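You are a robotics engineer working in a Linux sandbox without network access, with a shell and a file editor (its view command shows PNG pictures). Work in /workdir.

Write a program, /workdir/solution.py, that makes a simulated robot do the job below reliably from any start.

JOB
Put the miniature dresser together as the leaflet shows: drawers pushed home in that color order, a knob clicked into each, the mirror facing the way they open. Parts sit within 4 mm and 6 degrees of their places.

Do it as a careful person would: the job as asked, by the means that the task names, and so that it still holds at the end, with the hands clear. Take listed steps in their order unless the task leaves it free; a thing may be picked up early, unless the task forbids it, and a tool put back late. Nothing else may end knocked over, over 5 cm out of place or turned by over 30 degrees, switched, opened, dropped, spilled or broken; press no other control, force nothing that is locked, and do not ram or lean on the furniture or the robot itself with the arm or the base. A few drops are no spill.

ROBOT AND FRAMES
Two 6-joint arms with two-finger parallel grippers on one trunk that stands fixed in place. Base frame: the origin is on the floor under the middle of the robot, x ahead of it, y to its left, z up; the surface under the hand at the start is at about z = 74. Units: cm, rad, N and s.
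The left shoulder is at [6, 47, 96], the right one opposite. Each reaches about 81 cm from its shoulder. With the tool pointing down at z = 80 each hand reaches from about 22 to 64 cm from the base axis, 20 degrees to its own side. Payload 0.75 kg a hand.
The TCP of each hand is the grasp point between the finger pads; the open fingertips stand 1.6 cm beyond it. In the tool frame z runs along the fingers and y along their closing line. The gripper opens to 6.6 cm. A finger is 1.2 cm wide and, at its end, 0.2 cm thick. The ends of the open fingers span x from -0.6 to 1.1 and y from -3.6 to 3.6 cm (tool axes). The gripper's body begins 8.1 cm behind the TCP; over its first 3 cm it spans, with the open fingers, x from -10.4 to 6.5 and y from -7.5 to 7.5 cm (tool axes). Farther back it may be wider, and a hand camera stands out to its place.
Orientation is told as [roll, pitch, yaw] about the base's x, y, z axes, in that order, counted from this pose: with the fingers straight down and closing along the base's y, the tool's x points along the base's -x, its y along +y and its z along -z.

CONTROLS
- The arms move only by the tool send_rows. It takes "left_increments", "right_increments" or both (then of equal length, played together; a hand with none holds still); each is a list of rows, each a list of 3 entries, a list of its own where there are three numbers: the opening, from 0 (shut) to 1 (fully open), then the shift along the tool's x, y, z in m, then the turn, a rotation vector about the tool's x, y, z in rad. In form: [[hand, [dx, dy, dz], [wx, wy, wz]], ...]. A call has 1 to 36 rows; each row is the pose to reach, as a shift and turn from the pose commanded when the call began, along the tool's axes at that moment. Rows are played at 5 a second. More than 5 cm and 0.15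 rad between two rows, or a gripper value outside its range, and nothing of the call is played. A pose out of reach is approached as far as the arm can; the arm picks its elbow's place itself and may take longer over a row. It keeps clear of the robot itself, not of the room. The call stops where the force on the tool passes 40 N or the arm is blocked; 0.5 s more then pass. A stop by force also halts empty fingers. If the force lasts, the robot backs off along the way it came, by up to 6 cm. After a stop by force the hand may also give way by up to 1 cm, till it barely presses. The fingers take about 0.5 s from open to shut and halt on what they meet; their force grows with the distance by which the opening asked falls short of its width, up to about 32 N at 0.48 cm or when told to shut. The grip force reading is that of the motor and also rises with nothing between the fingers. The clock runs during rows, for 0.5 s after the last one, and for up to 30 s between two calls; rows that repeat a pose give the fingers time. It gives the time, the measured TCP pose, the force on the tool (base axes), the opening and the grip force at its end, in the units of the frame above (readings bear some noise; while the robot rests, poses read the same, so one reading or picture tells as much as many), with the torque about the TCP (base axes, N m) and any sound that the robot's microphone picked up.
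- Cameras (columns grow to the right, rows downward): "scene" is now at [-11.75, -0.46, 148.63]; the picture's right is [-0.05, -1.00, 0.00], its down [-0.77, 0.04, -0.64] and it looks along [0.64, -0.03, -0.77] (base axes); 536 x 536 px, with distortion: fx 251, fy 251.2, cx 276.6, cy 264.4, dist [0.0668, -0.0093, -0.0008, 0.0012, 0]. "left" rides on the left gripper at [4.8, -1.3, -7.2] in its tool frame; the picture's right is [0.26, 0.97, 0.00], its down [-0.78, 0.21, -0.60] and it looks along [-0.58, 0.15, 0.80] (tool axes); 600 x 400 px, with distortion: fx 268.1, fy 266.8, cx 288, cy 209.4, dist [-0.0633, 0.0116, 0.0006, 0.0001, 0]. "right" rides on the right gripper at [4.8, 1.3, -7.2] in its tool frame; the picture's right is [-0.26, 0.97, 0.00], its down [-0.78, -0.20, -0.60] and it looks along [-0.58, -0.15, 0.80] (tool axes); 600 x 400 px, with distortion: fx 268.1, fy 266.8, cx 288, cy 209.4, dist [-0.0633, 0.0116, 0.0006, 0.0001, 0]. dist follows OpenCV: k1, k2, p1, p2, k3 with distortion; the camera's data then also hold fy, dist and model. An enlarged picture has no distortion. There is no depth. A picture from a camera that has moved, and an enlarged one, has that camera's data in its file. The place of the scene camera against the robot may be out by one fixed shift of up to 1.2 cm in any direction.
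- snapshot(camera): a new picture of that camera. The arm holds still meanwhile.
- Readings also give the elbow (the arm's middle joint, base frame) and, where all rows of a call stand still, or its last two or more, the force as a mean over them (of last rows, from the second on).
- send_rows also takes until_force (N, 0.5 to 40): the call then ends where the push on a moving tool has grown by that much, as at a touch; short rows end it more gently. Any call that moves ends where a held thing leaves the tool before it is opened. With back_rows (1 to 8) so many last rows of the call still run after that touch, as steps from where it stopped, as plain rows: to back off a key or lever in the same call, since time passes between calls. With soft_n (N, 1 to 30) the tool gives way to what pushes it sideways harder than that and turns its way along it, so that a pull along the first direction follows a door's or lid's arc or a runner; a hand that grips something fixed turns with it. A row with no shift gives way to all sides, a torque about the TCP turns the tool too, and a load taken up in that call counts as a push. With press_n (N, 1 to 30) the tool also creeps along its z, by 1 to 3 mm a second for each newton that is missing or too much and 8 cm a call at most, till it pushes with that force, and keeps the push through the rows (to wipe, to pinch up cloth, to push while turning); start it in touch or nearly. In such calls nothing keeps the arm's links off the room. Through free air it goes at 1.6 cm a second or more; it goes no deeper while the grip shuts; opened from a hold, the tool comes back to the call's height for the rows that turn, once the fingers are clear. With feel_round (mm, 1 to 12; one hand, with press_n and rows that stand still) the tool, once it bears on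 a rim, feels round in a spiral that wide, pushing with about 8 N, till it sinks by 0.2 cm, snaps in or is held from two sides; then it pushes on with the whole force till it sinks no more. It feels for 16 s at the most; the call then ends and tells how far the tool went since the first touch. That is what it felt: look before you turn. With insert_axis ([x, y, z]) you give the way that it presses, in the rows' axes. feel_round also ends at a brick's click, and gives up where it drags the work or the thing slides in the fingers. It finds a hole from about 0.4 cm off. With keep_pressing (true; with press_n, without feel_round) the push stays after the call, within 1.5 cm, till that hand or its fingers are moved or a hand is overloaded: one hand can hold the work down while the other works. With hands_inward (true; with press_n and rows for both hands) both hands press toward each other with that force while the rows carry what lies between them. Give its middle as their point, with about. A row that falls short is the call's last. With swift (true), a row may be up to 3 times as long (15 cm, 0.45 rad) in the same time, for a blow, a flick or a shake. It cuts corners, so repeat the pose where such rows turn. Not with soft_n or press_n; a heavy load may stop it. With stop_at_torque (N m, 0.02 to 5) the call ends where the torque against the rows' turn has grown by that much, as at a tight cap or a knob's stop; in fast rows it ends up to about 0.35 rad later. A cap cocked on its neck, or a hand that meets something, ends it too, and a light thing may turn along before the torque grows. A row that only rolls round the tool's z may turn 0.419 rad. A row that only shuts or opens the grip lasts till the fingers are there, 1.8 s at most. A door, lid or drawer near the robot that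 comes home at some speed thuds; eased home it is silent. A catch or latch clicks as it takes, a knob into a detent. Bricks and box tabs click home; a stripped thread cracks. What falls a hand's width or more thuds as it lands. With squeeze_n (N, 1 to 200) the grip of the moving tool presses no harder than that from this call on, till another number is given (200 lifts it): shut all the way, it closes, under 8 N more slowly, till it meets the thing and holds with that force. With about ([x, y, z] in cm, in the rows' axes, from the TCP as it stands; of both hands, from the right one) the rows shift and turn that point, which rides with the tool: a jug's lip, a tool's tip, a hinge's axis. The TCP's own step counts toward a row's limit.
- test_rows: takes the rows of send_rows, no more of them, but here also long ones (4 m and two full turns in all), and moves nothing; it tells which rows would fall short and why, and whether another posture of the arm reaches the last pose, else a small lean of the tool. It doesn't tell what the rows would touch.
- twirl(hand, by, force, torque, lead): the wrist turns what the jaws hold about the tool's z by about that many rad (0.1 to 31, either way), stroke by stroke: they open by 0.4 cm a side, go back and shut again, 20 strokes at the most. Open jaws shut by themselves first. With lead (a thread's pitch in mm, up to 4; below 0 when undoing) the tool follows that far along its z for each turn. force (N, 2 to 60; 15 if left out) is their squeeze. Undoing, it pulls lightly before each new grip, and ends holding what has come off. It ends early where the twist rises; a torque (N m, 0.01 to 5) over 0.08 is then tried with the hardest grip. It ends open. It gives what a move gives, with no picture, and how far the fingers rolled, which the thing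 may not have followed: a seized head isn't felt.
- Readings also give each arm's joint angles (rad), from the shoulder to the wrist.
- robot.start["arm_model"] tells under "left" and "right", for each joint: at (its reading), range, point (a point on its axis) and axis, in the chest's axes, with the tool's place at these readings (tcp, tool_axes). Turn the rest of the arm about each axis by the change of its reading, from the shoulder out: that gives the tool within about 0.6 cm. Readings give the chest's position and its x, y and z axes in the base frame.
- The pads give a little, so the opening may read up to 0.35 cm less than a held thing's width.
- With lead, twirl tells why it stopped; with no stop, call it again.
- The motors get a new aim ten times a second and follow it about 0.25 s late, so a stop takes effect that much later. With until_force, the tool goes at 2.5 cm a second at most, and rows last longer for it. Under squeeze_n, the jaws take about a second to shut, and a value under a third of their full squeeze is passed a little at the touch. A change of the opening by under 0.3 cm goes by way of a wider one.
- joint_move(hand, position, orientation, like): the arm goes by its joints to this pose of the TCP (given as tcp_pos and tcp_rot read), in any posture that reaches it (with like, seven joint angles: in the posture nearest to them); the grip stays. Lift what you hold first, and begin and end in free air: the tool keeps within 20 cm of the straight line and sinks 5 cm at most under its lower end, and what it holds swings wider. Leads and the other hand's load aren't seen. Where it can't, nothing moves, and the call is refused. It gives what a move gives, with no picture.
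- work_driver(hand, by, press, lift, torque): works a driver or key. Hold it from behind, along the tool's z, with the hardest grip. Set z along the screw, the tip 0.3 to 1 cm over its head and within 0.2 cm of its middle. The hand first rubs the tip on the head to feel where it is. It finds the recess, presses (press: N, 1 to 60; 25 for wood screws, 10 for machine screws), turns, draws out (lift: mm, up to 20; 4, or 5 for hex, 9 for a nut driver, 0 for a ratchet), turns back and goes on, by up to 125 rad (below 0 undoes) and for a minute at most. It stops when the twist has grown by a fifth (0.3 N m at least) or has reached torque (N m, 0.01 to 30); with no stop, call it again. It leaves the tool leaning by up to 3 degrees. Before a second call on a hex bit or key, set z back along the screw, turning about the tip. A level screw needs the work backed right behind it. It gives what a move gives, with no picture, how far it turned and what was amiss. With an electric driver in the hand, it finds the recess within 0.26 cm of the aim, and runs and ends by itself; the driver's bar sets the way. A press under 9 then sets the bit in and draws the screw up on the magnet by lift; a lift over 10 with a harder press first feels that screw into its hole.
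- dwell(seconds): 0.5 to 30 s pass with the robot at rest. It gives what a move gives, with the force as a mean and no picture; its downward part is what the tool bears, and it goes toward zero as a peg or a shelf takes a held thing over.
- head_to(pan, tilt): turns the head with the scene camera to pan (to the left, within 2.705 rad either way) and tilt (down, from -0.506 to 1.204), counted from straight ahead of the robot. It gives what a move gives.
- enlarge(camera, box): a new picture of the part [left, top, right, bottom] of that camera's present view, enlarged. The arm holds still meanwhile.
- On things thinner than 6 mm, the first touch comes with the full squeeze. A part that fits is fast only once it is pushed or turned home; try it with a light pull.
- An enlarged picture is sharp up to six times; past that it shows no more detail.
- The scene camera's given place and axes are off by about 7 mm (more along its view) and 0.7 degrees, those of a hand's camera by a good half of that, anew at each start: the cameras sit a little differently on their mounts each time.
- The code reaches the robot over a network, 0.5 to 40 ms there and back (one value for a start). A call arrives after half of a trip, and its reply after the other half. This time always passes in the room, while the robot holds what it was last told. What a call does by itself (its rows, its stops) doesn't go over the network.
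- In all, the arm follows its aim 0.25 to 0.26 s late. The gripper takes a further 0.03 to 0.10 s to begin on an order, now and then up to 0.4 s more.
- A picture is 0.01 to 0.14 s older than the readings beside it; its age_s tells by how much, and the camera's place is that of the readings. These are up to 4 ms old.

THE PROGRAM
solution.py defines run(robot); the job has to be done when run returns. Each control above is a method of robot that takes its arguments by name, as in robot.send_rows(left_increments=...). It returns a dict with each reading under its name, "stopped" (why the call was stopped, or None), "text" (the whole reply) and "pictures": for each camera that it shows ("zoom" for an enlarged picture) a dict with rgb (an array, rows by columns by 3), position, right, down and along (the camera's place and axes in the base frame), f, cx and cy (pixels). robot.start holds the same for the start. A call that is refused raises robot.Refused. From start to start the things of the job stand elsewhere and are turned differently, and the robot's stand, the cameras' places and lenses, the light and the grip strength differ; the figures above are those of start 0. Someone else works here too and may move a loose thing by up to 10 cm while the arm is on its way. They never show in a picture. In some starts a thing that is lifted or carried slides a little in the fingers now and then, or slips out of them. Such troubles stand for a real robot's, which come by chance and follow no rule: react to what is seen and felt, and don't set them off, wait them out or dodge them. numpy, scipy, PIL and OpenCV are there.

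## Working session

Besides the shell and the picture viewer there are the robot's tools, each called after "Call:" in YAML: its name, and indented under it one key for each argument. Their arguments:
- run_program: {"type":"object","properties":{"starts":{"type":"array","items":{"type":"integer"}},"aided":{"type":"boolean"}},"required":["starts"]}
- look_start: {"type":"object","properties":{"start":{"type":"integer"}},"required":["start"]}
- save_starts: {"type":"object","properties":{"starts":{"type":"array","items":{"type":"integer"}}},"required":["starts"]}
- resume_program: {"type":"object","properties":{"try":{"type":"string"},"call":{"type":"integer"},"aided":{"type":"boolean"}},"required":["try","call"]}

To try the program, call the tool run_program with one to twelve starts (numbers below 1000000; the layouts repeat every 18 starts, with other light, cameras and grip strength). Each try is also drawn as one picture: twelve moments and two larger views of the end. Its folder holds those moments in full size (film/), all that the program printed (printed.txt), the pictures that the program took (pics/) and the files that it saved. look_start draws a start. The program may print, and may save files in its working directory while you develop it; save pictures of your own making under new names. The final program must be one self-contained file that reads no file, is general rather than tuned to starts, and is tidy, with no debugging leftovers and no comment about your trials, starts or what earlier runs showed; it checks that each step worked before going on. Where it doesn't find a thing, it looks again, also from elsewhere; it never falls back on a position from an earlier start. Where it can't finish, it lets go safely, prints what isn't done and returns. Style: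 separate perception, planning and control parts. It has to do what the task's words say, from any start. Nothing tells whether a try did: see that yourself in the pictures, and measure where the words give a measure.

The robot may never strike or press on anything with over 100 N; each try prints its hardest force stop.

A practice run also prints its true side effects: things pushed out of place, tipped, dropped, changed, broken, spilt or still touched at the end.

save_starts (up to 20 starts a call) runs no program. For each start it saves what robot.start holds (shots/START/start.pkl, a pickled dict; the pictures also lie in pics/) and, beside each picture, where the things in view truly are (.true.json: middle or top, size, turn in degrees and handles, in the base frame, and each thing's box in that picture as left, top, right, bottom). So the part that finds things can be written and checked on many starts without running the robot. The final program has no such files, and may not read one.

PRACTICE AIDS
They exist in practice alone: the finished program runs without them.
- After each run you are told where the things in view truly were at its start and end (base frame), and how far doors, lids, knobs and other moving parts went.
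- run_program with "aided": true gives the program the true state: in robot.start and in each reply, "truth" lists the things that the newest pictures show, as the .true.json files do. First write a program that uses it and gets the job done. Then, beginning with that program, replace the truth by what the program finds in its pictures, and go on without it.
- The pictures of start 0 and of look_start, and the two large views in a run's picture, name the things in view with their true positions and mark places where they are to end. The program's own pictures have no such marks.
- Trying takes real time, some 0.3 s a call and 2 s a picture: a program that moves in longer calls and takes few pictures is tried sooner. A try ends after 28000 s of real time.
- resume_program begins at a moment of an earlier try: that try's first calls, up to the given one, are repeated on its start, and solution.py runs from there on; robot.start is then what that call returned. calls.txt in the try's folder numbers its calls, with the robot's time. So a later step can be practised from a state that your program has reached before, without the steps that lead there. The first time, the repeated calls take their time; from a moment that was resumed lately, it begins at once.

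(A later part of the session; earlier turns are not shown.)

Call:
run_program:
  starts: [41,46,49,55,56,58,59,62,64,65,66,67]
  aided: true

```text
start 41: the program ran to its end; ended at 1639 s after 543 calls; force stops 1, the hardest at 40 N; side effects: none; picture: runs/030_start41/film.png
truly, at the start (base frame, cm): miniature dresser middle [50.0, 1.8, 85.7], turned -89.0 degrees; shelf board middle [40.0, -13.7, 78.6], turned -90.0 degrees; shelf board middle [46.0, -13.7, 78.6], turned -90.0 degrees; shelf board middle [52.0, -13.7, 78.6], turned -90.0 degrees; dresser top middle [48.5, -29.8, 75.2], turned -5.0 degrees; oval mirror middle [34.0, -13.7, 78.3], turned -90.0 degrees; blue drawer middle [39.3, 2.6, 78.4], turned 109.0 degrees; teal drawer middle [51.9, 31.5, 78.4], turned -84.0 degrees; green drawer middle [33.2, 20.6, 78.4], turned -89.0 degrees; cream drawer middle [52.1, 13.4, 78.4], turned -12.0 degrees; copper knob middle [27.3, -30.2, 75.4], turned 20.0 degrees; copper knob middle [33.8, -22.1, 74.8], turned -178.0 degrees; copper knob middle [26.7, 6.7, 75.4], turned -89.0 degrees; leaflet middle [64.2, 20.3, 99.5], turned -90.0 degrees; door key middle [36.3, 42.5, 77.5], turned -90.0 degrees; thumb nut middle [33.0, 49.0, 74.8], turned 90.0 degrees
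truly, at the end (base frame, cm): miniature dresser middle [46.5, 2.2, 85.7], turned -90.0 degrees; shelf board middle [46.3, 2.3, 82.7], turned -90.0 degrees; shelf board middle [46.3, 2.2, 87.4], turned -90.0 degrees; shelf board middle [46.3, 2.3, 92.1], turned -90.0 degrees; dresser top middle [46.4, 2.2, 97.8], turned -90.0 degrees; oval mirror middle [34.0, -13.7, 78.3], turned -90.0 degrees; blue drawer middle [26.8, -14.4, 78.4], turned -90.0 degrees; teal drawer middle [51.9, 31.5, 78.4], turned -84.0 degrees; green drawer middle [33.2, 20.6, 78.4], turned -89.0 degrees; cream drawer middle [29.8, 35.8, 79.8], turned -121.0 degrees; copper knob middle [27.3, -30.2, 75.4], turned 20.0 degrees; copper knob middle [33.8, -22.1, 74.8], turned -178.0 degrees; copper knob middle [37.6, -25.7, 75.8], turned -65.0 degrees; copper knob middle [37.6, -30.7, 75.8], turned 50.0 degrees; door key middle [36.3, 42.5, 77.5], turned -90.0 degrees; red t-shirt middle [36.6, -52.8, 77.4], its own corners (two of the hem, then the upper outer ends) [[27.8, -49.4, 74.2], [37.8, -62.1, 74.1], [40.2, -54.5, 74.1], [32.6, -44.3, 74.1]], the middle of its top edge [43.5, -48.3, 75.0], 21% lying open
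fit the cream drawer: the cream is not where it was thought to be
fit the cream drawer: the cream is not where it was thought to be
fit the cream drawer: the cream is not where it was thought to be
fit the cream drawer: the cream is not where it was thought to be
fit the cream drawer: the cream is not to be found
fit the cream drawer: the cream is not to be found
fit the cream drawer: the cream is not where it was thought to be
Not done: fit the cream drawer; fit the green drawer; fit the teal drawer; fit the blue drawer; fit the blue drawer's knob; fit the teal drawer's knob; fit the green drawer's knob; fit the cream drawer's knob; fit the mirror
== end #543 t=1626 real=3275

start 46: the program ran to its end; ended at 1367 s after 759 calls; force stops 0; side effects: none; picture: runs/030_start46/film.png
truly, at the start (base frame, cm): miniature dresser middle [55.0, -3.0, 85.7], turned -98.0 degrees; shelf board middle [45.0, -23.7, 78.6], turned -90.0 degrees; shelf board middle [51.0, -23.7, 78.6], turned -90.0 degrees; shelf board middle [57.0, -23.7, 78.6], turned -90.0 degrees; dresser top middle [54.4, -40.6, 75.2], turned 59.0 degrees; oval mirror middle [39.0, -23.7, 78.3], turned -90.0 degrees; blue drawer middle [45.3, 0.0, 78.4], turned 90.0 degrees; teal drawer middle [55.3, 19.1, 78.4], turned -79.0 degrees; green drawer middle [47.5, 20.2, 78.4], turned 78.0 degrees; cream drawer middle [36.1, 13.6, 78.4], turned 37.0 degrees; copper knob middle [42.1, -10.6, 75.4], turned 50.0 degrees; copper knob middle [40.2, -45.4, 75.4], turned 140.0 degrees; copper knob middle [46.6, -8.3, 75.4], turned 93.0 degrees; copper knob middle [30.8, -45.2, 75.4], turned 71.0 degrees; door key middle [41.3, 32.5, 77.5], turned -90.0 degrees; leaflet middle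 [69.2, 10.3, 99.5], turned -90.0 degrees
truly, at the end (base frame, cm): miniature dresser middle [45.3, 1.3, 85.7], turned -88.0 degrees; shelf board middle [45.1, 1.2, 82.7], turned -88.0 degrees; shelf board middle [45.1, 1.2, 87.4], turned -88.0 degrees; shelf board middle [45.1, 1.3, 92.1], turned -88.0 degrees; dresser top middle [45.4, 1.3, 97.8], turned -88.0 degrees; oval mirror middle [46.5, 1.4, 101.7], turned -88.0 degrees; blue drawer middle [45.1, 1.3, 80.3], turned -88.0 degrees; teal drawer middle [45.1, 1.3, 85.0], turned -88.0 degrees; green drawer middle [45.1, 1.3, 89.7], turned -88.0 degrees; cream drawer middle [45.1, 1.3, 94.4], turned -88.0 degrees; copper knob middle [40.1, 1.1, 94.4], turned 92.0 degrees; copper knob middle [40.1, 1.1, 80.3], turned -88.0 degrees; copper knob middle [40.1, 1.1, 89.7], turned -87.0 degrees; copper knob middle [40.1, 1.1, 85.0], turned 92.0 degrees; door key middle [41.3, 32.5, 77.5], turned -90.0 degrees; thumb nut middle [38.0, 39.0, 74.8], turned 90.0 degrees
The dresser is together.
== end #759 t=1366 real=2766

start 49: the program ran to its end; ended at 1491 s after 859 calls; force stops 0; side effects: none; picture: runs/030_start49/film.png
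truly, at the start (base frame, cm): miniature dresser middle [53.9, 7.2, 85.7], turned -87.0 degrees; shelf board middle [45.0, -8.7, 78.6], turned -90.0 degrees; shelf board middle [51.0, -8.7, 78.6], turned -90.0 degrees; shelf board middle [57.0, -8.7, 78.6], turned -90.0 degrees; dresser top middle [54.6, -23.4, 75.2], turned 0.0 degrees; oval mirror middle [39.0, -8.7, 78.3], turned -90.0 degrees; blue drawer middle [47.6, 21.5, 78.4], turned -156.0 degrees; teal drawer middle [47.3, 39.3, 78.4], turned -52.0 degrees; green drawer middle [32.8, 13.5, 78.4], turned -101.0 degrees; cream drawer middle [35.7, 29.6, 78.4], turned 55.0 degrees; copper knob middle [33.1, -26.9, 75.4], turned 135.0 degrees; copper knob middle [43.9, 6.3, 75.4], turned -4.0 degrees; copper knob middle [45.9, -26.3, 74.8], turned 91.0 degrees; leaflet middle [69.1, 25.3, 99.5], turned -90.0 degrees; door key middle [41.2, 47.5, 77.5], turned -90.0 degrees; thumb nut middle [38.0, 54.0, 74.8], turned 90.0 degrees
truly, at the end (base frame, cm): miniature dresser middle [46.5, 6.7, 85.7], turned -86.0 degrees; shelf board middle [46.3, 6.7, 82.7], turned -86.0 degrees; shelf board middle [46.2, 6.7, 87.4], turned -86.0 degrees; shelf board middle [46.3, 6.8, 92.1], turned -86.0 degrees; dresser top middle [46.5, 6.7, 97.8], turned -86.0 degrees; oval mirror middle [39.0, -8.7, 78.3], turned -90.0 degrees; blue drawer middle [46.3, 6.8, 80.3], turned -86.0 degrees; teal drawer middle [46.3, 6.8, 85.0], turned -86.0 degrees; green drawer middle [46.3, 6.8, 89.7], turned -86.0 degrees; cream drawer middle [46.3, 6.7, 94.4], turned -86.0 degrees; copper knob middle [41.2, 6.5, 80.3], turned 94.0 degrees; copper knob middle [41.2, 6.5, 89.7], turned -86.0 degrees; copper knob middle [41.2, 6.5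, 85.0], turned 94.0 degrees; copper knob middle [45.9, -26.3, 74.8], turned 91.0 degrees; door key middle [41.2, 47.5, 77.5], turned -90.0 degrees; red t-shirt middle [41.6, -47.8, 77.4], its own corners (two of the hem, then the upper outer ends) [[32.8, -44.4, 74.2], [42.8, -57.1, 74.1], [45.2, -49.5, 74.1], [37.6, -39.3, 74.1]], the middle of its top edge [48.5, -43.2, 75.0], 21% lying open
fit the cream drawer's knob: the fingers missed the knob
fit the cream drawer's knob: the fingers missed the knob
fit the cream drawer's knob: the fingers missed the knob
fit the cream drawer's knob: the fingers missed the knob
fit the cream drawer's knob: the fingers missed the knob
fit the cream drawer's knob: the fingers missed the knob
fit the cream drawer's knob: the fingers missed the knob
Not done: fit the cream drawer's knob; fit the mirror
== end #859 t=1491 real=2825

start 55: the program ran to its end; ended at 1516 s after 878 calls; force stops 0; side effects: none; picture: runs/030_start55/film.png
truly, at the start (base frame, cm): miniature dresser middle [49.8, -2.2, 85.7], turned -90.0 degrees; shelf board middle [40.0, -18.7, 78.6], turned -90.0 degrees; shelf board middle [46.0, -18.7, 78.6], turned -90.0 degrees; shelf board middle [52.0, -18.7, 78.6], turned -90.0 degrees; dresser top middle [49.4, -32.7, 75.2], turned -2.0 degrees; oval mirror middle [34.0, -18.7, 78.3], turned -90.0 degrees; blue drawer middle [40.3, 14.9, 78.4], turned -176.0 degrees; teal drawer middle [48.6, 23.1, 78.4], turned -8.0 degrees; green drawer middle [33.3, 26.4, 78.4], turned -172.0 degrees; cream drawer middle [53.3, 12.2, 78.4], turned -102.0 degrees; copper knob middle [27.9, -29.1, 75.4], turned 157.0 degrees; copper knob middle [36.3, -40.7, 75.4], turned -108.0 degrees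; copper knob middle [36.4, -0.8, 75.4], turned -36.0 degrees; copper knob middle [29.0, -16.3, 75.4], turned 127.0 degrees; leaflet middle [64.1, 13.9, 99.5], turned -90.0 degrees; door key middle [36.2, 37.5, 77.5], turned -90.0 degrees
truly, at the end (base frame, cm): miniature dresser middle [46.4, -2.8, 85.7], turned -87.0 degrees; shelf board middle [46.1, -2.7, 82.7], turned 93.0 degrees; shelf board middle [46.1, -2.7, 87.4], turned -87.0 degrees; shelf board middle [46.1, -2.7, 92.1], turned -87.0 degrees; dresser top middle [46.3, -2.8, 97.8], turned -87.0 degrees; oval mirror middle [47.4, -2.8, 101.7], turned -88.0 degrees; blue drawer middle [46.1, -2.7, 80.3], turned -87.0 degrees; teal drawer middle [46.1, -2.7, 85.0], turned -87.0 degrees; green drawer middle [46.1, -2.7, 89.7], turned -87.0 degrees; cream drawer middle [46.1, -2.7, 94.4], turned -87.0 degrees; copper knob middle [41.1, -2.9, 89.7], turned -87.0 degrees; copper knob middle [41.1, -2.9, 80.3], turned -87.0 degrees; copper knob middle [41.1, -2.9, 94.4], turned 93.0 degrees; copper knob middle [41.1, -2.9, 85.0], turned 93.0 degrees; door key middle [36.2, 37.5, 77.5], turned -90.0 degrees; thumb nut middle [33.0, 44.0, 74.8], turned 90.0 degrees
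fit the top: the top slipped out of the fingers
fit the cream drawer: the cream and its seat are not where they were thought to be
fit the teal drawer's knob: the knob does not go in
Not done: push shelf 2 home
== end #878 t=1516 real=3244

start 56: the program ran to its end; ended at 403 s after 234 calls; force stops 0; side effects: none; picture: runs/030_start56/film.png
truly, at the start (base frame, cm): miniature dresser middle [49.8, -12.2, 85.7], turned -90.0 degrees; shelf board middle [40.0, -28.7, 78.6], turned -90.0 degrees; shelf board middle [46.0, -28.7, 78.6], turned -90.0 degrees; shelf board middle [52.0, -28.7, 78.6], turned -90.0 degrees; dresser top middle [49.5, -43.4, 75.2], turned 0.0 degrees; oval mirror middle [34.0, -28.7, 78.3], turned -90.0 degrees; blue drawer middle [35.7, 15.0, 78.4], turned -90.0 degrees; teal drawer middle [50.6, 15.7, 78.4], turned 76.0 degrees; green drawer middle [30.2, -2.3, 78.4], turned 117.0 degrees; cream drawer middle [45.8, 2.2, 78.4], turned -31.0 degrees; copper knob middle [29.5, -25.7, 75.4], turned -25.0 degrees; copper knob middle [37.5, -16.1, 75.4], turned 32.0 degrees; copper knob middle [27.5, -31.6, 75.4], turned -159.0 degrees; door key middle [36.3, 27.5, 77.5], turned -90.0 degrees; leaflet middle [64.2, 5.3, 99.5], turned -90.0 degrees; thumb nut middle [33.0, 34.0, 74.8], turned 90.0 degrees
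truly, at the end (base frame, cm): miniature dresser middle [45.1, -11.3, 85.7], turned -90.0 degrees; shelf board middle [44.9, -11.3, 82.7], turned -90.0 degrees; shelf board middle [44.9, -11.3, 87.4], turned 90.0 degrees; shelf board middle [44.9, -11.4, 92.1], turned -90.0 degrees; dresser top middle [49.5, -43.4, 75.2], turned 0.0 degrees; oval mirror middle [34.0, -28.7, 78.3], turned -90.0 degrees; blue drawer middle [35.7, 15.0, 78.4], turned -90.0 degrees; teal drawer middle [50.6, 15.7, 78.4], turned 76.0 degrees; green drawer middle [27.7, 4.2, 78.4], turned 121.0 degrees; cream drawer middle [45.8, 2.2, 78.4], turned -31.0 degrees; copper knob middle [29.5, -25.7, 75.4], turned -25.0 degrees; copper knob middle [37.5, -45.7, 75.8], turned -125.0 degrees; copper knob middle [55.1, -28.3, 75.4], turned -68.0 degrees; copper knob middle [27.5, -31.6, 75.4], turned -159.0 degrees; leaflet middle [64.2, 5.3, 99.5], turned -90.0 degrees; thumb nut middle [33.0, 39.5, 74.8], turned 90.0 degrees
stand the carcass up: no free way for the right arm
fit the top: no free way for the right arm
fit the top: no free way for the right arm
fit the top: no free way for the right arm
fit the top: no free way for the right arm
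fit the top: no free way for the right arm
fit the top: no free way for the right arm
Not done: fit the top; fit the cream drawer; fit the green drawer; fit the teal drawer; fit the blue drawer; fit the blue drawer's knob; fit the teal drawer's knob; fit the green drawer's knob; fit the cream drawer's knob; fit the mirror
== end #234 t=403 real=819

start 58: the program ran to its end; ended at 1300 s after 716 calls; force stops 0; side effects: none; picture: runs/030_start58/film.png
truly, at the start (base frame, cm): miniature dresser middle [44.7, 0.5, 85.7], turned 92.0 degrees; shelf board middle [40.0, -13.7, 78.6], turned -90.0 degrees; shelf board middle [46.0, -13.7, 78.6], turned -90.0 degrees; shelf board middle [52.0, -13.7, 78.6], turned -90.0 degrees; dresser top middle [49.5, -28.4, 75.2], turned 0.0 degrees; oval mirror middle [34.0, -13.7, 78.3], turned -90.0 degrees; blue drawer middle [35.9, 16.8, 78.4], turned -178.0 degrees; teal drawer middle [46.0, 25.5, 78.4], turned 81.0 degrees; green drawer middle [34.9, 33.1, 78.4], turned -125.0 degrees; cream drawer middle [51.6, 11.8, 78.4], turned -171.0 degrees; copper knob middle [30.3, 9.9, 75.4], turned 65.0 degrees; copper knob middle [28.1, -31.6, 75.4], turned -76.0 degrees; copper knob middle [32.5, -2.6, 75.4], turned 136.0 degrees; leaflet middle [64.2, 20.3, 99.5], turned -90.0 degrees; door key middle [36.3, 42.5, 77.5], turned -90.0 degrees
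truly, at the end (base frame, cm): miniature dresser middle [46.3, 2.4, 85.7], turned -91.0 degrees; shelf board middle [46.0, 2.4, 82.7], turned -91.0 degrees; shelf board middle [46.0, 2.5, 87.4], turned -91.0 degrees; shelf board middle [46.0, 2.4, 92.1], turned -91.0 degrees; dresser top middle [46.2, 2.5, 97.8], turned -91.0 degrees; oval mirror middle [47.3, 2.5, 101.7], turned -91.0 degrees; blue drawer middle [46.1, 2.5, 80.3], turned -91.0 degrees; teal drawer middle [46.1, 2.5, 85.0], turned -91.0 degrees; green drawer middle [46.1, 2.5, 89.7], turned -91.0 degrees; cream drawer middle [46.1, 2.5, 94.4], turned -91.0 degrees; copper knob middle [41.0, 2.6, 85.0], turned 89.0 degrees; copper knob middle [41.0, 2.6, 80.3], turned -91.0 degrees; copper knob middle [41.0, 2.6, 89.7], turned 89.0 degrees; copper knob middle [41.0, 2.6, 94.4], turned -91.0 degrees; door key middle [36.3, 42.5, 77.5], turned -90.0 degrees; red t-shirt middle [36.6, -52.8, 77.4], its own corners (two of the hem, then the upper outer ends) [[27.8, -49.4, 74.2], [37.8, -62.1, 74.1], [40.2, -54.5, 74.1], [32.6, -44.3, 74.1]], the middle of its top edge [43.5, -48.3, 75.0], 21% lying open
The dresser is together.
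== end #716 t=1300 real=2738

start 59: the program ran to its end; ended at 1133 s after 685 calls; force stops 0; side effects: none; picture: runs/030_start59/film.png
truly, at the start (base frame, cm): miniature dresser middle [50.0, 1.8, 85.7], turned -88.0 degrees; shelf board middle [40.0, -13.7, 78.6], turned -90.0 degrees; shelf board middle [46.0, -13.7, 78.6], turned -90.0 degrees; shelf board middle [52.0, -13.7, 78.6], turned -90.0 degrees; dresser top middle [48.5, -29.8, 75.2], turned -5.0 degrees; oval mirror middle [34.0, -13.7, 78.3], turned -90.0 degrees; blue drawer middle [39.3, 2.6, 78.4], turned 109.0 degrees; teal drawer middle [51.9, 31.5, 78.4], turned -84.0 degrees; green drawer middle [33.2, 20.6, 78.4], turned -89.0 degrees; cream drawer middle [52.1, 13.5, 78.4], turned -12.0 degrees; copper knob middle [27.3, -30.2, 75.4], turned 20.0 degrees; copper knob middle [33.8, -22.1, 74.8], turned -178.0 degrees; copper knob middle [26.7, 6.7, 75.4], turned -89.0 degrees; leaflet middle [64.1, 20.3, 99.5], turned -90.0 degrees; door key middle [36.2, 42.5, 77.5], turned -90.0 degrees
truly, at the end (base frame, cm): miniature dresser middle [45.8, 2.1, 85.7], turned -91.0 degrees; shelf board middle [45.5, 2.1, 82.7], turned -91.0 degrees; shelf board middle [45.5, 2.2, 87.4], turned -91.0 degrees; shelf board middle [45.5, 2.2, 92.1], turned -91.0 degrees; dresser top middle [45.8, 2.1, 97.8], turned -91.0 degrees; oval mirror middle [34.0, -13.7, 78.3], turned -90.0 degrees; blue drawer middle [45.5, 2.3, 80.3], turned -91.0 degrees; teal drawer middle [45.6, 2.2, 85.0], turned -92.0 degrees; green drawer middle [45.6, 2.3, 89.7], turned -92.0 degrees; cream drawer middle [45.5, 2.1, 94.4], turned -91.0 degrees; copper knob middle [40.5, 2.4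, 80.3], turned -91.0 degrees; copper knob middle [37.5, -3.0, 74.9], turned 155.0 degrees; copper knob middle [40.5, 2.4, 85.0], turned -92.0 degrees; copper knob middle [40.5, 2.4, 89.7], turned 89.0 degrees; door key middle [36.2, 42.5, 77.5], turned -90.0 degrees; red t-shirt middle [36.6, -52.8, 77.4], its own corners (two of the hem, then the upper outer ends) [[27.8, -49.4, 74.2], [37.8, -62.1, 74.1], [40.2, -54.5, 74.1], [32.6, -44.3, 74.1]], the middle of its top edge [43.5, -48.2, 75.0], 21% lying open
fit the cream drawer's knob: the knob is not where it was thought to be
fit the cream drawer's knob: no way to move the knob
fit the cream drawer's knob: no way to move the knob
fit the cream drawer's knob: no way to move the knob
fit the cream drawer's knob: no way to move the knob
fit the cream drawer's knob: no way to move the knob
fit the cream drawer's knob: no way to move the knob
Not done: fit the cream drawer's knob; fit the mirror
== end #685 t=1132 real=2246

start 62: the program ran to its end; ended at 1212 s after 713 calls; force stops 0; side effects: none; picture: runs/030_start62/film.png
truly, at the start (base frame, cm): miniature dresser middle [50.3, -3.2, 85.7], turned -87.0 degrees; shelf board middle [40.0, -18.7, 78.6], turned -90.0 degrees; shelf board middle [46.0, -18.7, 78.6], turned -90.0 degrees; shelf board middle [52.0, -18.7, 78.6], turned -90.0 degrees; dresser top middle [48.8, -35.6, 75.2], turned -22.0 degrees; oval mirror middle [34.0, -18.7, 78.3], turned -90.0 degrees; blue drawer middle [38.5, 11.4, 78.4], turned -142.0 degrees; teal drawer middle [46.2, 34.4, 78.4], turned 179.0 degrees; green drawer middle [33.6, 30.4, 78.4], turned -180.0 degrees; cream drawer middle [48.9, 22.0, 78.4], turned -24.0 degrees; copper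 knob middle [34.3, -4.2, 75.4], turned 45.0 degrees; copper knob middle [34.8, -0.1, 75.4], turned -62.0 degrees; copper knob middle [39.1, 0.9, 75.4], turned -55.0 degrees; copper knob middle [26.9, -27.7, 75.4], turned 47.0 degrees; leaflet middle [64.2, 15.3, 99.5], turned -90.0 degrees; door key middle [36.2, 37.5, 77.5], turned -90.0 degrees
truly, at the end (base frame, cm): miniature dresser middle [46.8, -3.3, 85.7], turned -87.0 degrees; shelf board middle [46.5, -3.2, 82.7], turned 93.0 degrees; shelf board middle [46.5, -3.2, 87.4], turned -87.0 degrees; shelf board middle [46.5, -3.2, 92.1], turned -87.0 degrees; dresser top middle [46.6, -3.3, 97.8], turned -87.0 degrees; oval mirror middle [47.8, -3.3, 101.7], turned -88.0 degrees; blue drawer middle [46.5, -3.2, 80.3], turned -87.0 degrees; teal drawer middle [46.5, -3.2, 85.0], turned -87.0 degrees; green drawer middle [46.5, -3.3, 89.7], turned -87.0 degrees; cream drawer middle [46.5, -3.2, 94.4], turned -87.0 degrees; copper knob middle [41.5, -3.5, 89.7], turned 93.0 degrees; copper knob middle [41.5, -3.4, 85.0], turned 93.0 degrees; copper knob middle [41.5, -3.4, 94.4], turned 93.0 degrees; copper knob middle [41.5, -3.4, 80.3], turned 93.0 degrees; door key middle [36.2, 37.5, 77.5], turned -90.0 degrees; thumb nut middle [33.0, 44.0, 74.8], turned 90.0 degrees
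The dresser is together.
== end #713 t=1212 real=2563

start 64: the program ran to its end; ended at 2193 s after 516 calls; force stops 0; side effects: none; picture: runs/030_start64/film.png
truly, at the start (base frame, cm): miniature dresser middle [55.0, -3.0, 85.7], turned -98.0 degrees; shelf board middle [45.0, -23.7, 78.6], turned -90.0 degrees; shelf board middle [51.0, -23.7, 78.6], turned -90.0 degrees; shelf board middle [57.0, -23.7, 78.6], turned -90.0 degrees; dresser top middle [54.4, -40.6, 75.2], turned 59.0 degrees; oval mirror middle [39.0, -23.7, 78.3], turned -90.0 degrees; blue drawer middle [45.3, 0.0, 78.4], turned 90.0 degrees; teal drawer middle [55.3, 19.1, 78.4], turned -79.0 degrees; green drawer middle [47.5, 20.2, 78.4], turned 78.0 degrees; cream drawer middle [36.1, 13.6, 78.4], turned 37.0 degrees; copper knob middle [42.1, -10.6, 75.4], turned 50.0 degrees; copper knob middle [40.2, -45.4, 75.4], turned 140.0 degrees; copper knob middle [46.6, -8.3, 75.4], turned 93.0 degrees; copper knob middle [30.8, -45.2, 75.4], turned 71.0 degrees; door key middle [41.3, 32.5, 77.5], turned -90.0 degrees; leaflet middle [69.2, 10.3, 99.5], turned -90.0 degrees
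truly, at the end (base frame, cm): miniature dresser middle [52.5, 4.5, 84.4], turned -84.0 degrees; shelf board middle [49.9, 4.2, 83.0], turned -84.0 degrees; shelf board middle [53.8, 4.7, 85.6], turned -84.0 degrees; shelf board middle [57.7, 5.2, 88.1], turned -84.0 degrees; dresser top middle [54.4, -40.6, 75.2], turned 59.0 degrees; oval mirror middle [39.0, -23.7, 78.3], turned -90.0 degrees; blue drawer middle [30.3, -14.4, 78.4], turned -90.0 degrees; teal drawer middle [55.3, 19.1, 78.4], turned -79.0 degrees; green drawer middle [47.5, 20.2, 78.4], turned 78.0 degrees; cream drawer middle [30.8, 19.7, 78.4], turned -124.0 degrees; copper knob middle [42.5, -40.7, 75.8], turned 118.0 degrees; copper knob middle [40.2, -45.4, 75.4], turned 140.0 degrees; copper knob middle [42.4, -35.7, 75.8], turned -133.0 degrees; copper knob middle [30.8, -45.2, 75.4], turned 71.0 degrees; red t-shirt middle [41.6, -62.8, 77.4], its own corners (two of the hem, then the upper outer ends) [[32.8, -59.4, 74.2], [42.8, -72.1, 74.1], [45.2, -64.5, 74.1], [37.6, -54.3, 74.1]], the middle of its top edge [48.5, -58.3, 75.0], 21% lying open; door key middle [41.3, 32.5, 77.5], turned -90.0 degrees
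stand the carcass up: the carcass is not to be found
stand the carcass up: the carcass is not to be found
stand the carcass up: the carcass is not to be found
stand the carcass up: the carcass is not to be found
stand the carcass up: the carcass is not to be found
stand the carcass up: the carcass is not to be found
== end #516 t=2193 real=4266

start 65: the program ran to its end; ended at 1421 s after 785 calls; force stops 0; side effects: none; picture: runs/030_start65/film.png
truly, at the start (base frame, cm): miniature dresser middle [39.7, 3.1, 85.7], turned 3.0 degrees; shelf board middle [45.0, -13.7, 78.6], turned -90.0 degrees; shelf board middle [51.0, -13.7, 78.6], turned -90.0 degrees; shelf board middle [57.0, -13.7, 78.6], turned -90.0 degrees; dresser top middle [54.3, -28.4, 75.2], turned 1.0 degrees; oval mirror middle [39.0, -13.7, 78.3], turned -90.0 degrees; blue drawer middle [39.8, 17.0, 78.4], turned -100.0 degrees; teal drawer middle [58.2, 27.8, 78.4], turned -82.0 degrees; green drawer middle [45.7, 30.0, 78.4], turned -68.0 degrees; cream drawer middle [57.6, 16.1, 78.4], turned -17.0 degrees; copper knob middle [32.7, -24.5, 75.4], turned -117.0 degrees; copper knob middle [60.2, -7.3, 75.4], turned -82.0 degrees; copper knob middle [60.6, -20.0, 75.4], turned -47.0 degrees; copper knob middle [34.0, -11.1, 75.4], turned 12.0 degrees; leaflet middle [69.2, 20.3, 99.5], turned -90.0 degrees; door key middle [41.3, 42.5, 77.5], turned -90.0 degrees
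truly, at the end (base frame, cm): miniature dresser middle [45.9, 2.4, 85.7], turned -90.0 degrees; shelf board middle [45.7, 2.4, 82.7], turned -90.0 degrees; shelf board middle [45.6, 2.4, 87.4], turned -90.0 degrees; shelf board middle [45.1, 2.4, 92.1], turned -91.0 degrees; dresser top middle [45.8, 2.3, 97.8], turned -91.0 degrees; oval mirror middle [47.0, 2.4, 101.7], turned -91.0 degrees; blue drawer middle [45.7, 2.5, 80.3], turned -90.0 degrees; teal drawer middle [45.7, 2.5, 85.0], turned -90.0 degrees; green drawer middle [45.7, 2.5, 89.7], turned -90.0 degrees; cream drawer middle [45.7, 2.5, 94.4], turned -91.0 degrees; copper knob middle [40.6, 2.5, 80.3], turned -90.0 degrees; copper knob middle [40.6, 2.5, 89.7], turned 90.0 degrees; copper knob middle [40.6, 2.5, 94.4], turned 89.0 degrees; copper knob middle [40.6, 2.5, 85.0], turned -90.0 degrees; door key middle [41.3, 42.5, 77.5], turned -90.0 degrees; thumb nut middle [38.0, 49.0, 74.8], turned 90.0 degrees
fit the cream drawer: the left arm cannot reach a pose
Not done: push shelf 3 home
== end #785 t=1421 real=3007

start 66: the program ran to its end; ended at 1226 s after 642 calls; force stops 2, the hardest at 40 N; side effects: none; picture: runs/030_start66/film.png
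truly, at the start (base frame, cm): miniature dresser middle [52.4, 2.5, 85.7], turned 99.0 degrees; shelf board middle [45.0, -13.7, 78.6], turned -90.0 degrees; shelf board middle [51.0, -13.7, 78.6], turned -90.0 degrees; shelf board middle [57.0, -13.7, 78.6], turned -90.0 degrees; dresser top middle [54.2, -28.7, 75.2], turned -1.0 degrees; oval mirror middle [39.0, -13.7, 78.3], turned -90.0 degrees; blue drawer middle [37.8, 6.7, 78.4], turned -62.0 degrees; teal drawer middle [58.6, 29.1, 78.4], turned 97.0 degrees; green drawer middle [43.3, 27.7, 78.4], turned 78.0 degrees; cream drawer middle [55.5, 16.8, 78.4], turned -90.0 degrees; copper knob middle [31.9, -26.6, 75.4], turned 8.0 degrees; copper knob middle [35.1, -31.8, 75.4], turned 7.0 degrees; copper knob middle [35.0, -2.0, 75.4], turned -67.0 degrees; copper knob middle [45.8, -23.0, 74.9], turned 89.0 degrees; leaflet middle [69.2, 20.3, 99.5], turned -90.0 degrees
truly, at the end (base frame, cm): miniature dresser middle [46.7, 1.7, 85.7], turned -84.0 degrees; shelf board middle [46.4, 1.8, 82.7], turned -84.0 degrees; shelf board middle [46.4, 1.8, 87.4], turned -84.0 degrees; shelf board middle [46.3, 1.8, 92.1], turned -84.0 degrees; dresser top middle [46.7, 1.7, 97.8], turned -84.0 degrees; oval mirror middle [39.0, -13.7, 78.3], turned -90.0 degrees; blue drawer middle [46.4, 1.8, 80.3], turned -84.0 degrees; teal drawer middle [46.4, 1.8, 85.0], turned -84.0 degrees; green drawer middle [46.4, 1.8, 89.7], turned -84.0 degrees; cream drawer middle [46.4, 1.8, 94.4], turned -84.0 degrees; copper knob middle [41.4, 1.3, 80.3], turned 96.0 degrees; copper knob middle [41.4, 1.3, 85.0], turned -84.0 degrees; copper knob middle [41.4, 1.3, 89.7], turned -83.0 degrees; copper knob middle [45.8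, -22.3, 74.9], turned 85.0 degrees; door key middle [41.3, 42.5, 77.5], turned -90.0 degrees; thumb nut middle [38.0, 49.0, 74.8], turned 90.0 degrees
fit the cream drawer's knob: the fingers missed the knob
fit the cream drawer's knob: the fingers missed the knob
fit the cream drawer's knob: the fingers missed the knob
fit the cream drawer's knob: no way to move the knob
fit the cream drawer's knob: no way to move the knob
fit the cream drawer's knob: no way to move the knob
fit the cream drawer's knob: no way to move the knob
Not done: fit the cream drawer's knob; fit the mirror
== end #642 t=1226 real=2615

start 67: the program ran to its end; ended at 1232 s after 696 calls; force stops 0; side effects: none; picture: runs/030_start67/film.png
truly, at the start (base frame, cm): miniature dresser middle [53.9, 7.2, 85.7], turned -87.0 degrees; shelf board middle [45.0, -8.7, 78.6], turned -90.0 degrees; shelf board middle [51.0, -8.7, 78.6], turned -90.0 degrees; shelf board middle [57.0, -8.7, 78.6], turned -90.0 degrees; dresser top middle [54.6, -23.5, 75.2], turned 0.0 degrees; oval mirror middle [39.0, -8.7, 78.3], turned -90.0 degrees; blue drawer middle [47.6, 21.5, 78.4], turned -156.0 degrees; teal drawer middle [47.3, 39.2, 78.4], turned -52.0 degrees; green drawer middle [32.8, 13.4, 78.4], turned -101.0 degrees; cream drawer middle [35.7, 29.6, 78.4], turned 55.0 degrees; copper knob middle [33.1, -26.9, 75.4], turned 135.0 degrees; copper knob middle [43.9, 6.3, 75.4], turned -4.0 degrees; copper knob middle [45.9, -26.3, 74.8], turned 91.0 degrees; leaflet middle [69.2, 25.3, 99.5], turned -90.0 degrees; door key middle [41.3, 47.5, 77.5], turned -90.0 degrees
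truly, at the end (base frame, cm): miniature dresser middle [45.6, 7.3, 85.7], turned -92.0 degrees; shelf board middle [45.3, 7.3, 82.7], turned -92.0 degrees; shelf board middle [45.3, 7.3, 87.4], turned -92.0 degrees; shelf board middle [45.3, 7.3, 92.1], turned -92.0 degrees; dresser top middle [45.5, 7.2, 97.8], turned -93.0 degrees; oval mirror middle [46.7, 7.2, 101.7], turned -94.0 degrees; blue drawer middle [45.3, 7.4, 80.3], turned -92.0 degrees; teal drawer middle [45.3, 7.4, 85.0], turned -92.0 degrees; green drawer middle [45.3, 7.4, 89.7], turned -92.0 degrees; cream drawer middle [45.3, 7.4, 94.4], turned -92.0 degrees; copper knob middle [40.3, 7.6, 80.3], turned 88.0 degrees; copper knob middle [40.3, 7.6, 89.7], turned -92.0 degrees; copper knob middle [40.3, 7.6, 85.0], turned 88.0 degrees; copper knob middle [40.3, 7.5, 94.4], turned -92.0 degrees; door key middle [41.3, 47.5, 77.5], turned -90.0 degrees; red t-shirt middle [41.6, -47.8, 77.4], its own corners (two of the hem, then the upper outer ends) [[32.8, -44.4, 74.2], [42.8, -57.1, 74.2], [45.2, -49.5, 74.1], [37.6, -39.3, 74.1]], the middle of its top edge [48.5, -43.2, 74.9], 21% lying open
The dresser is together.
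== end #696 t=1232 real=2718
```

```bash
cd /workdir; ls; ls src dev | head -150; wc -l src/*
```

```text
dev
pics
runs
shots
solution.py
src
src_planA
src_v10
src_v11
src_v12
src_v13
src_v7
src_v8
src_v9
start0
v
dev:
arm1.py
base0.py
build.py
colours.pkl
colours_n.pkl
dims.json
dims.py
dry.py
e1.py
e2.py
e3.py
e4.py
e5.py
e6.py
ed.py
fuzz.py
handerr.pkl
kin0.py
ld.py
maps.py
mont.py
off.py
sh.py
shapes_par.py
t1.py
t10.py
t100.py
t10b.py
t11.py
t12.py
t13.py
t14.py
t15.py
t16.py
t17.py
t18.py
t2.py
t20.py
t21.py
t22.py
t23.py
t24.py
t25.py
t3.py
t30.py
t31.py
t32.py
t33.py
t4.py
t40.py
t41.py
t43.py
t44.py
t45.py
t46.py
t47.py
t48.py
t49.py
t5.py
t6.py
t60.py
t61.py
t62.py
t63.py
t64.py
t7.py
t70.py
t71.py
t72.py
t73.py
t74.py
t75.py
t76.py
t77.py
t8.py
t80.py
t81.py
t82.py
t83.py
t84.py
t85.py
t86.py
t9.py
t90.py
t91.py
t92.py
t93.py
t94.py
t95.py
t96.py
t97.py
t98.py
t99.py
tail.py
tmp.pkl
vt.py
x1.py
x2.py
x3.py
x40.py
x41.py
x70.py

src:
a_geometry.py
b_shapes.py
c_vision.py
d_finding.py
e_planning.py
f_control.py
g_skills.py
h_job.py
   191 src/a_geometry.py
   194 src/b_shapes.py
   450 src/c_vision.py
   405 src/d_finding.py
   553 src/e_planning.py
   390 src/f_control.py
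   470 src/g_skills.py
   142 src/h_job.py
  2795 total
```

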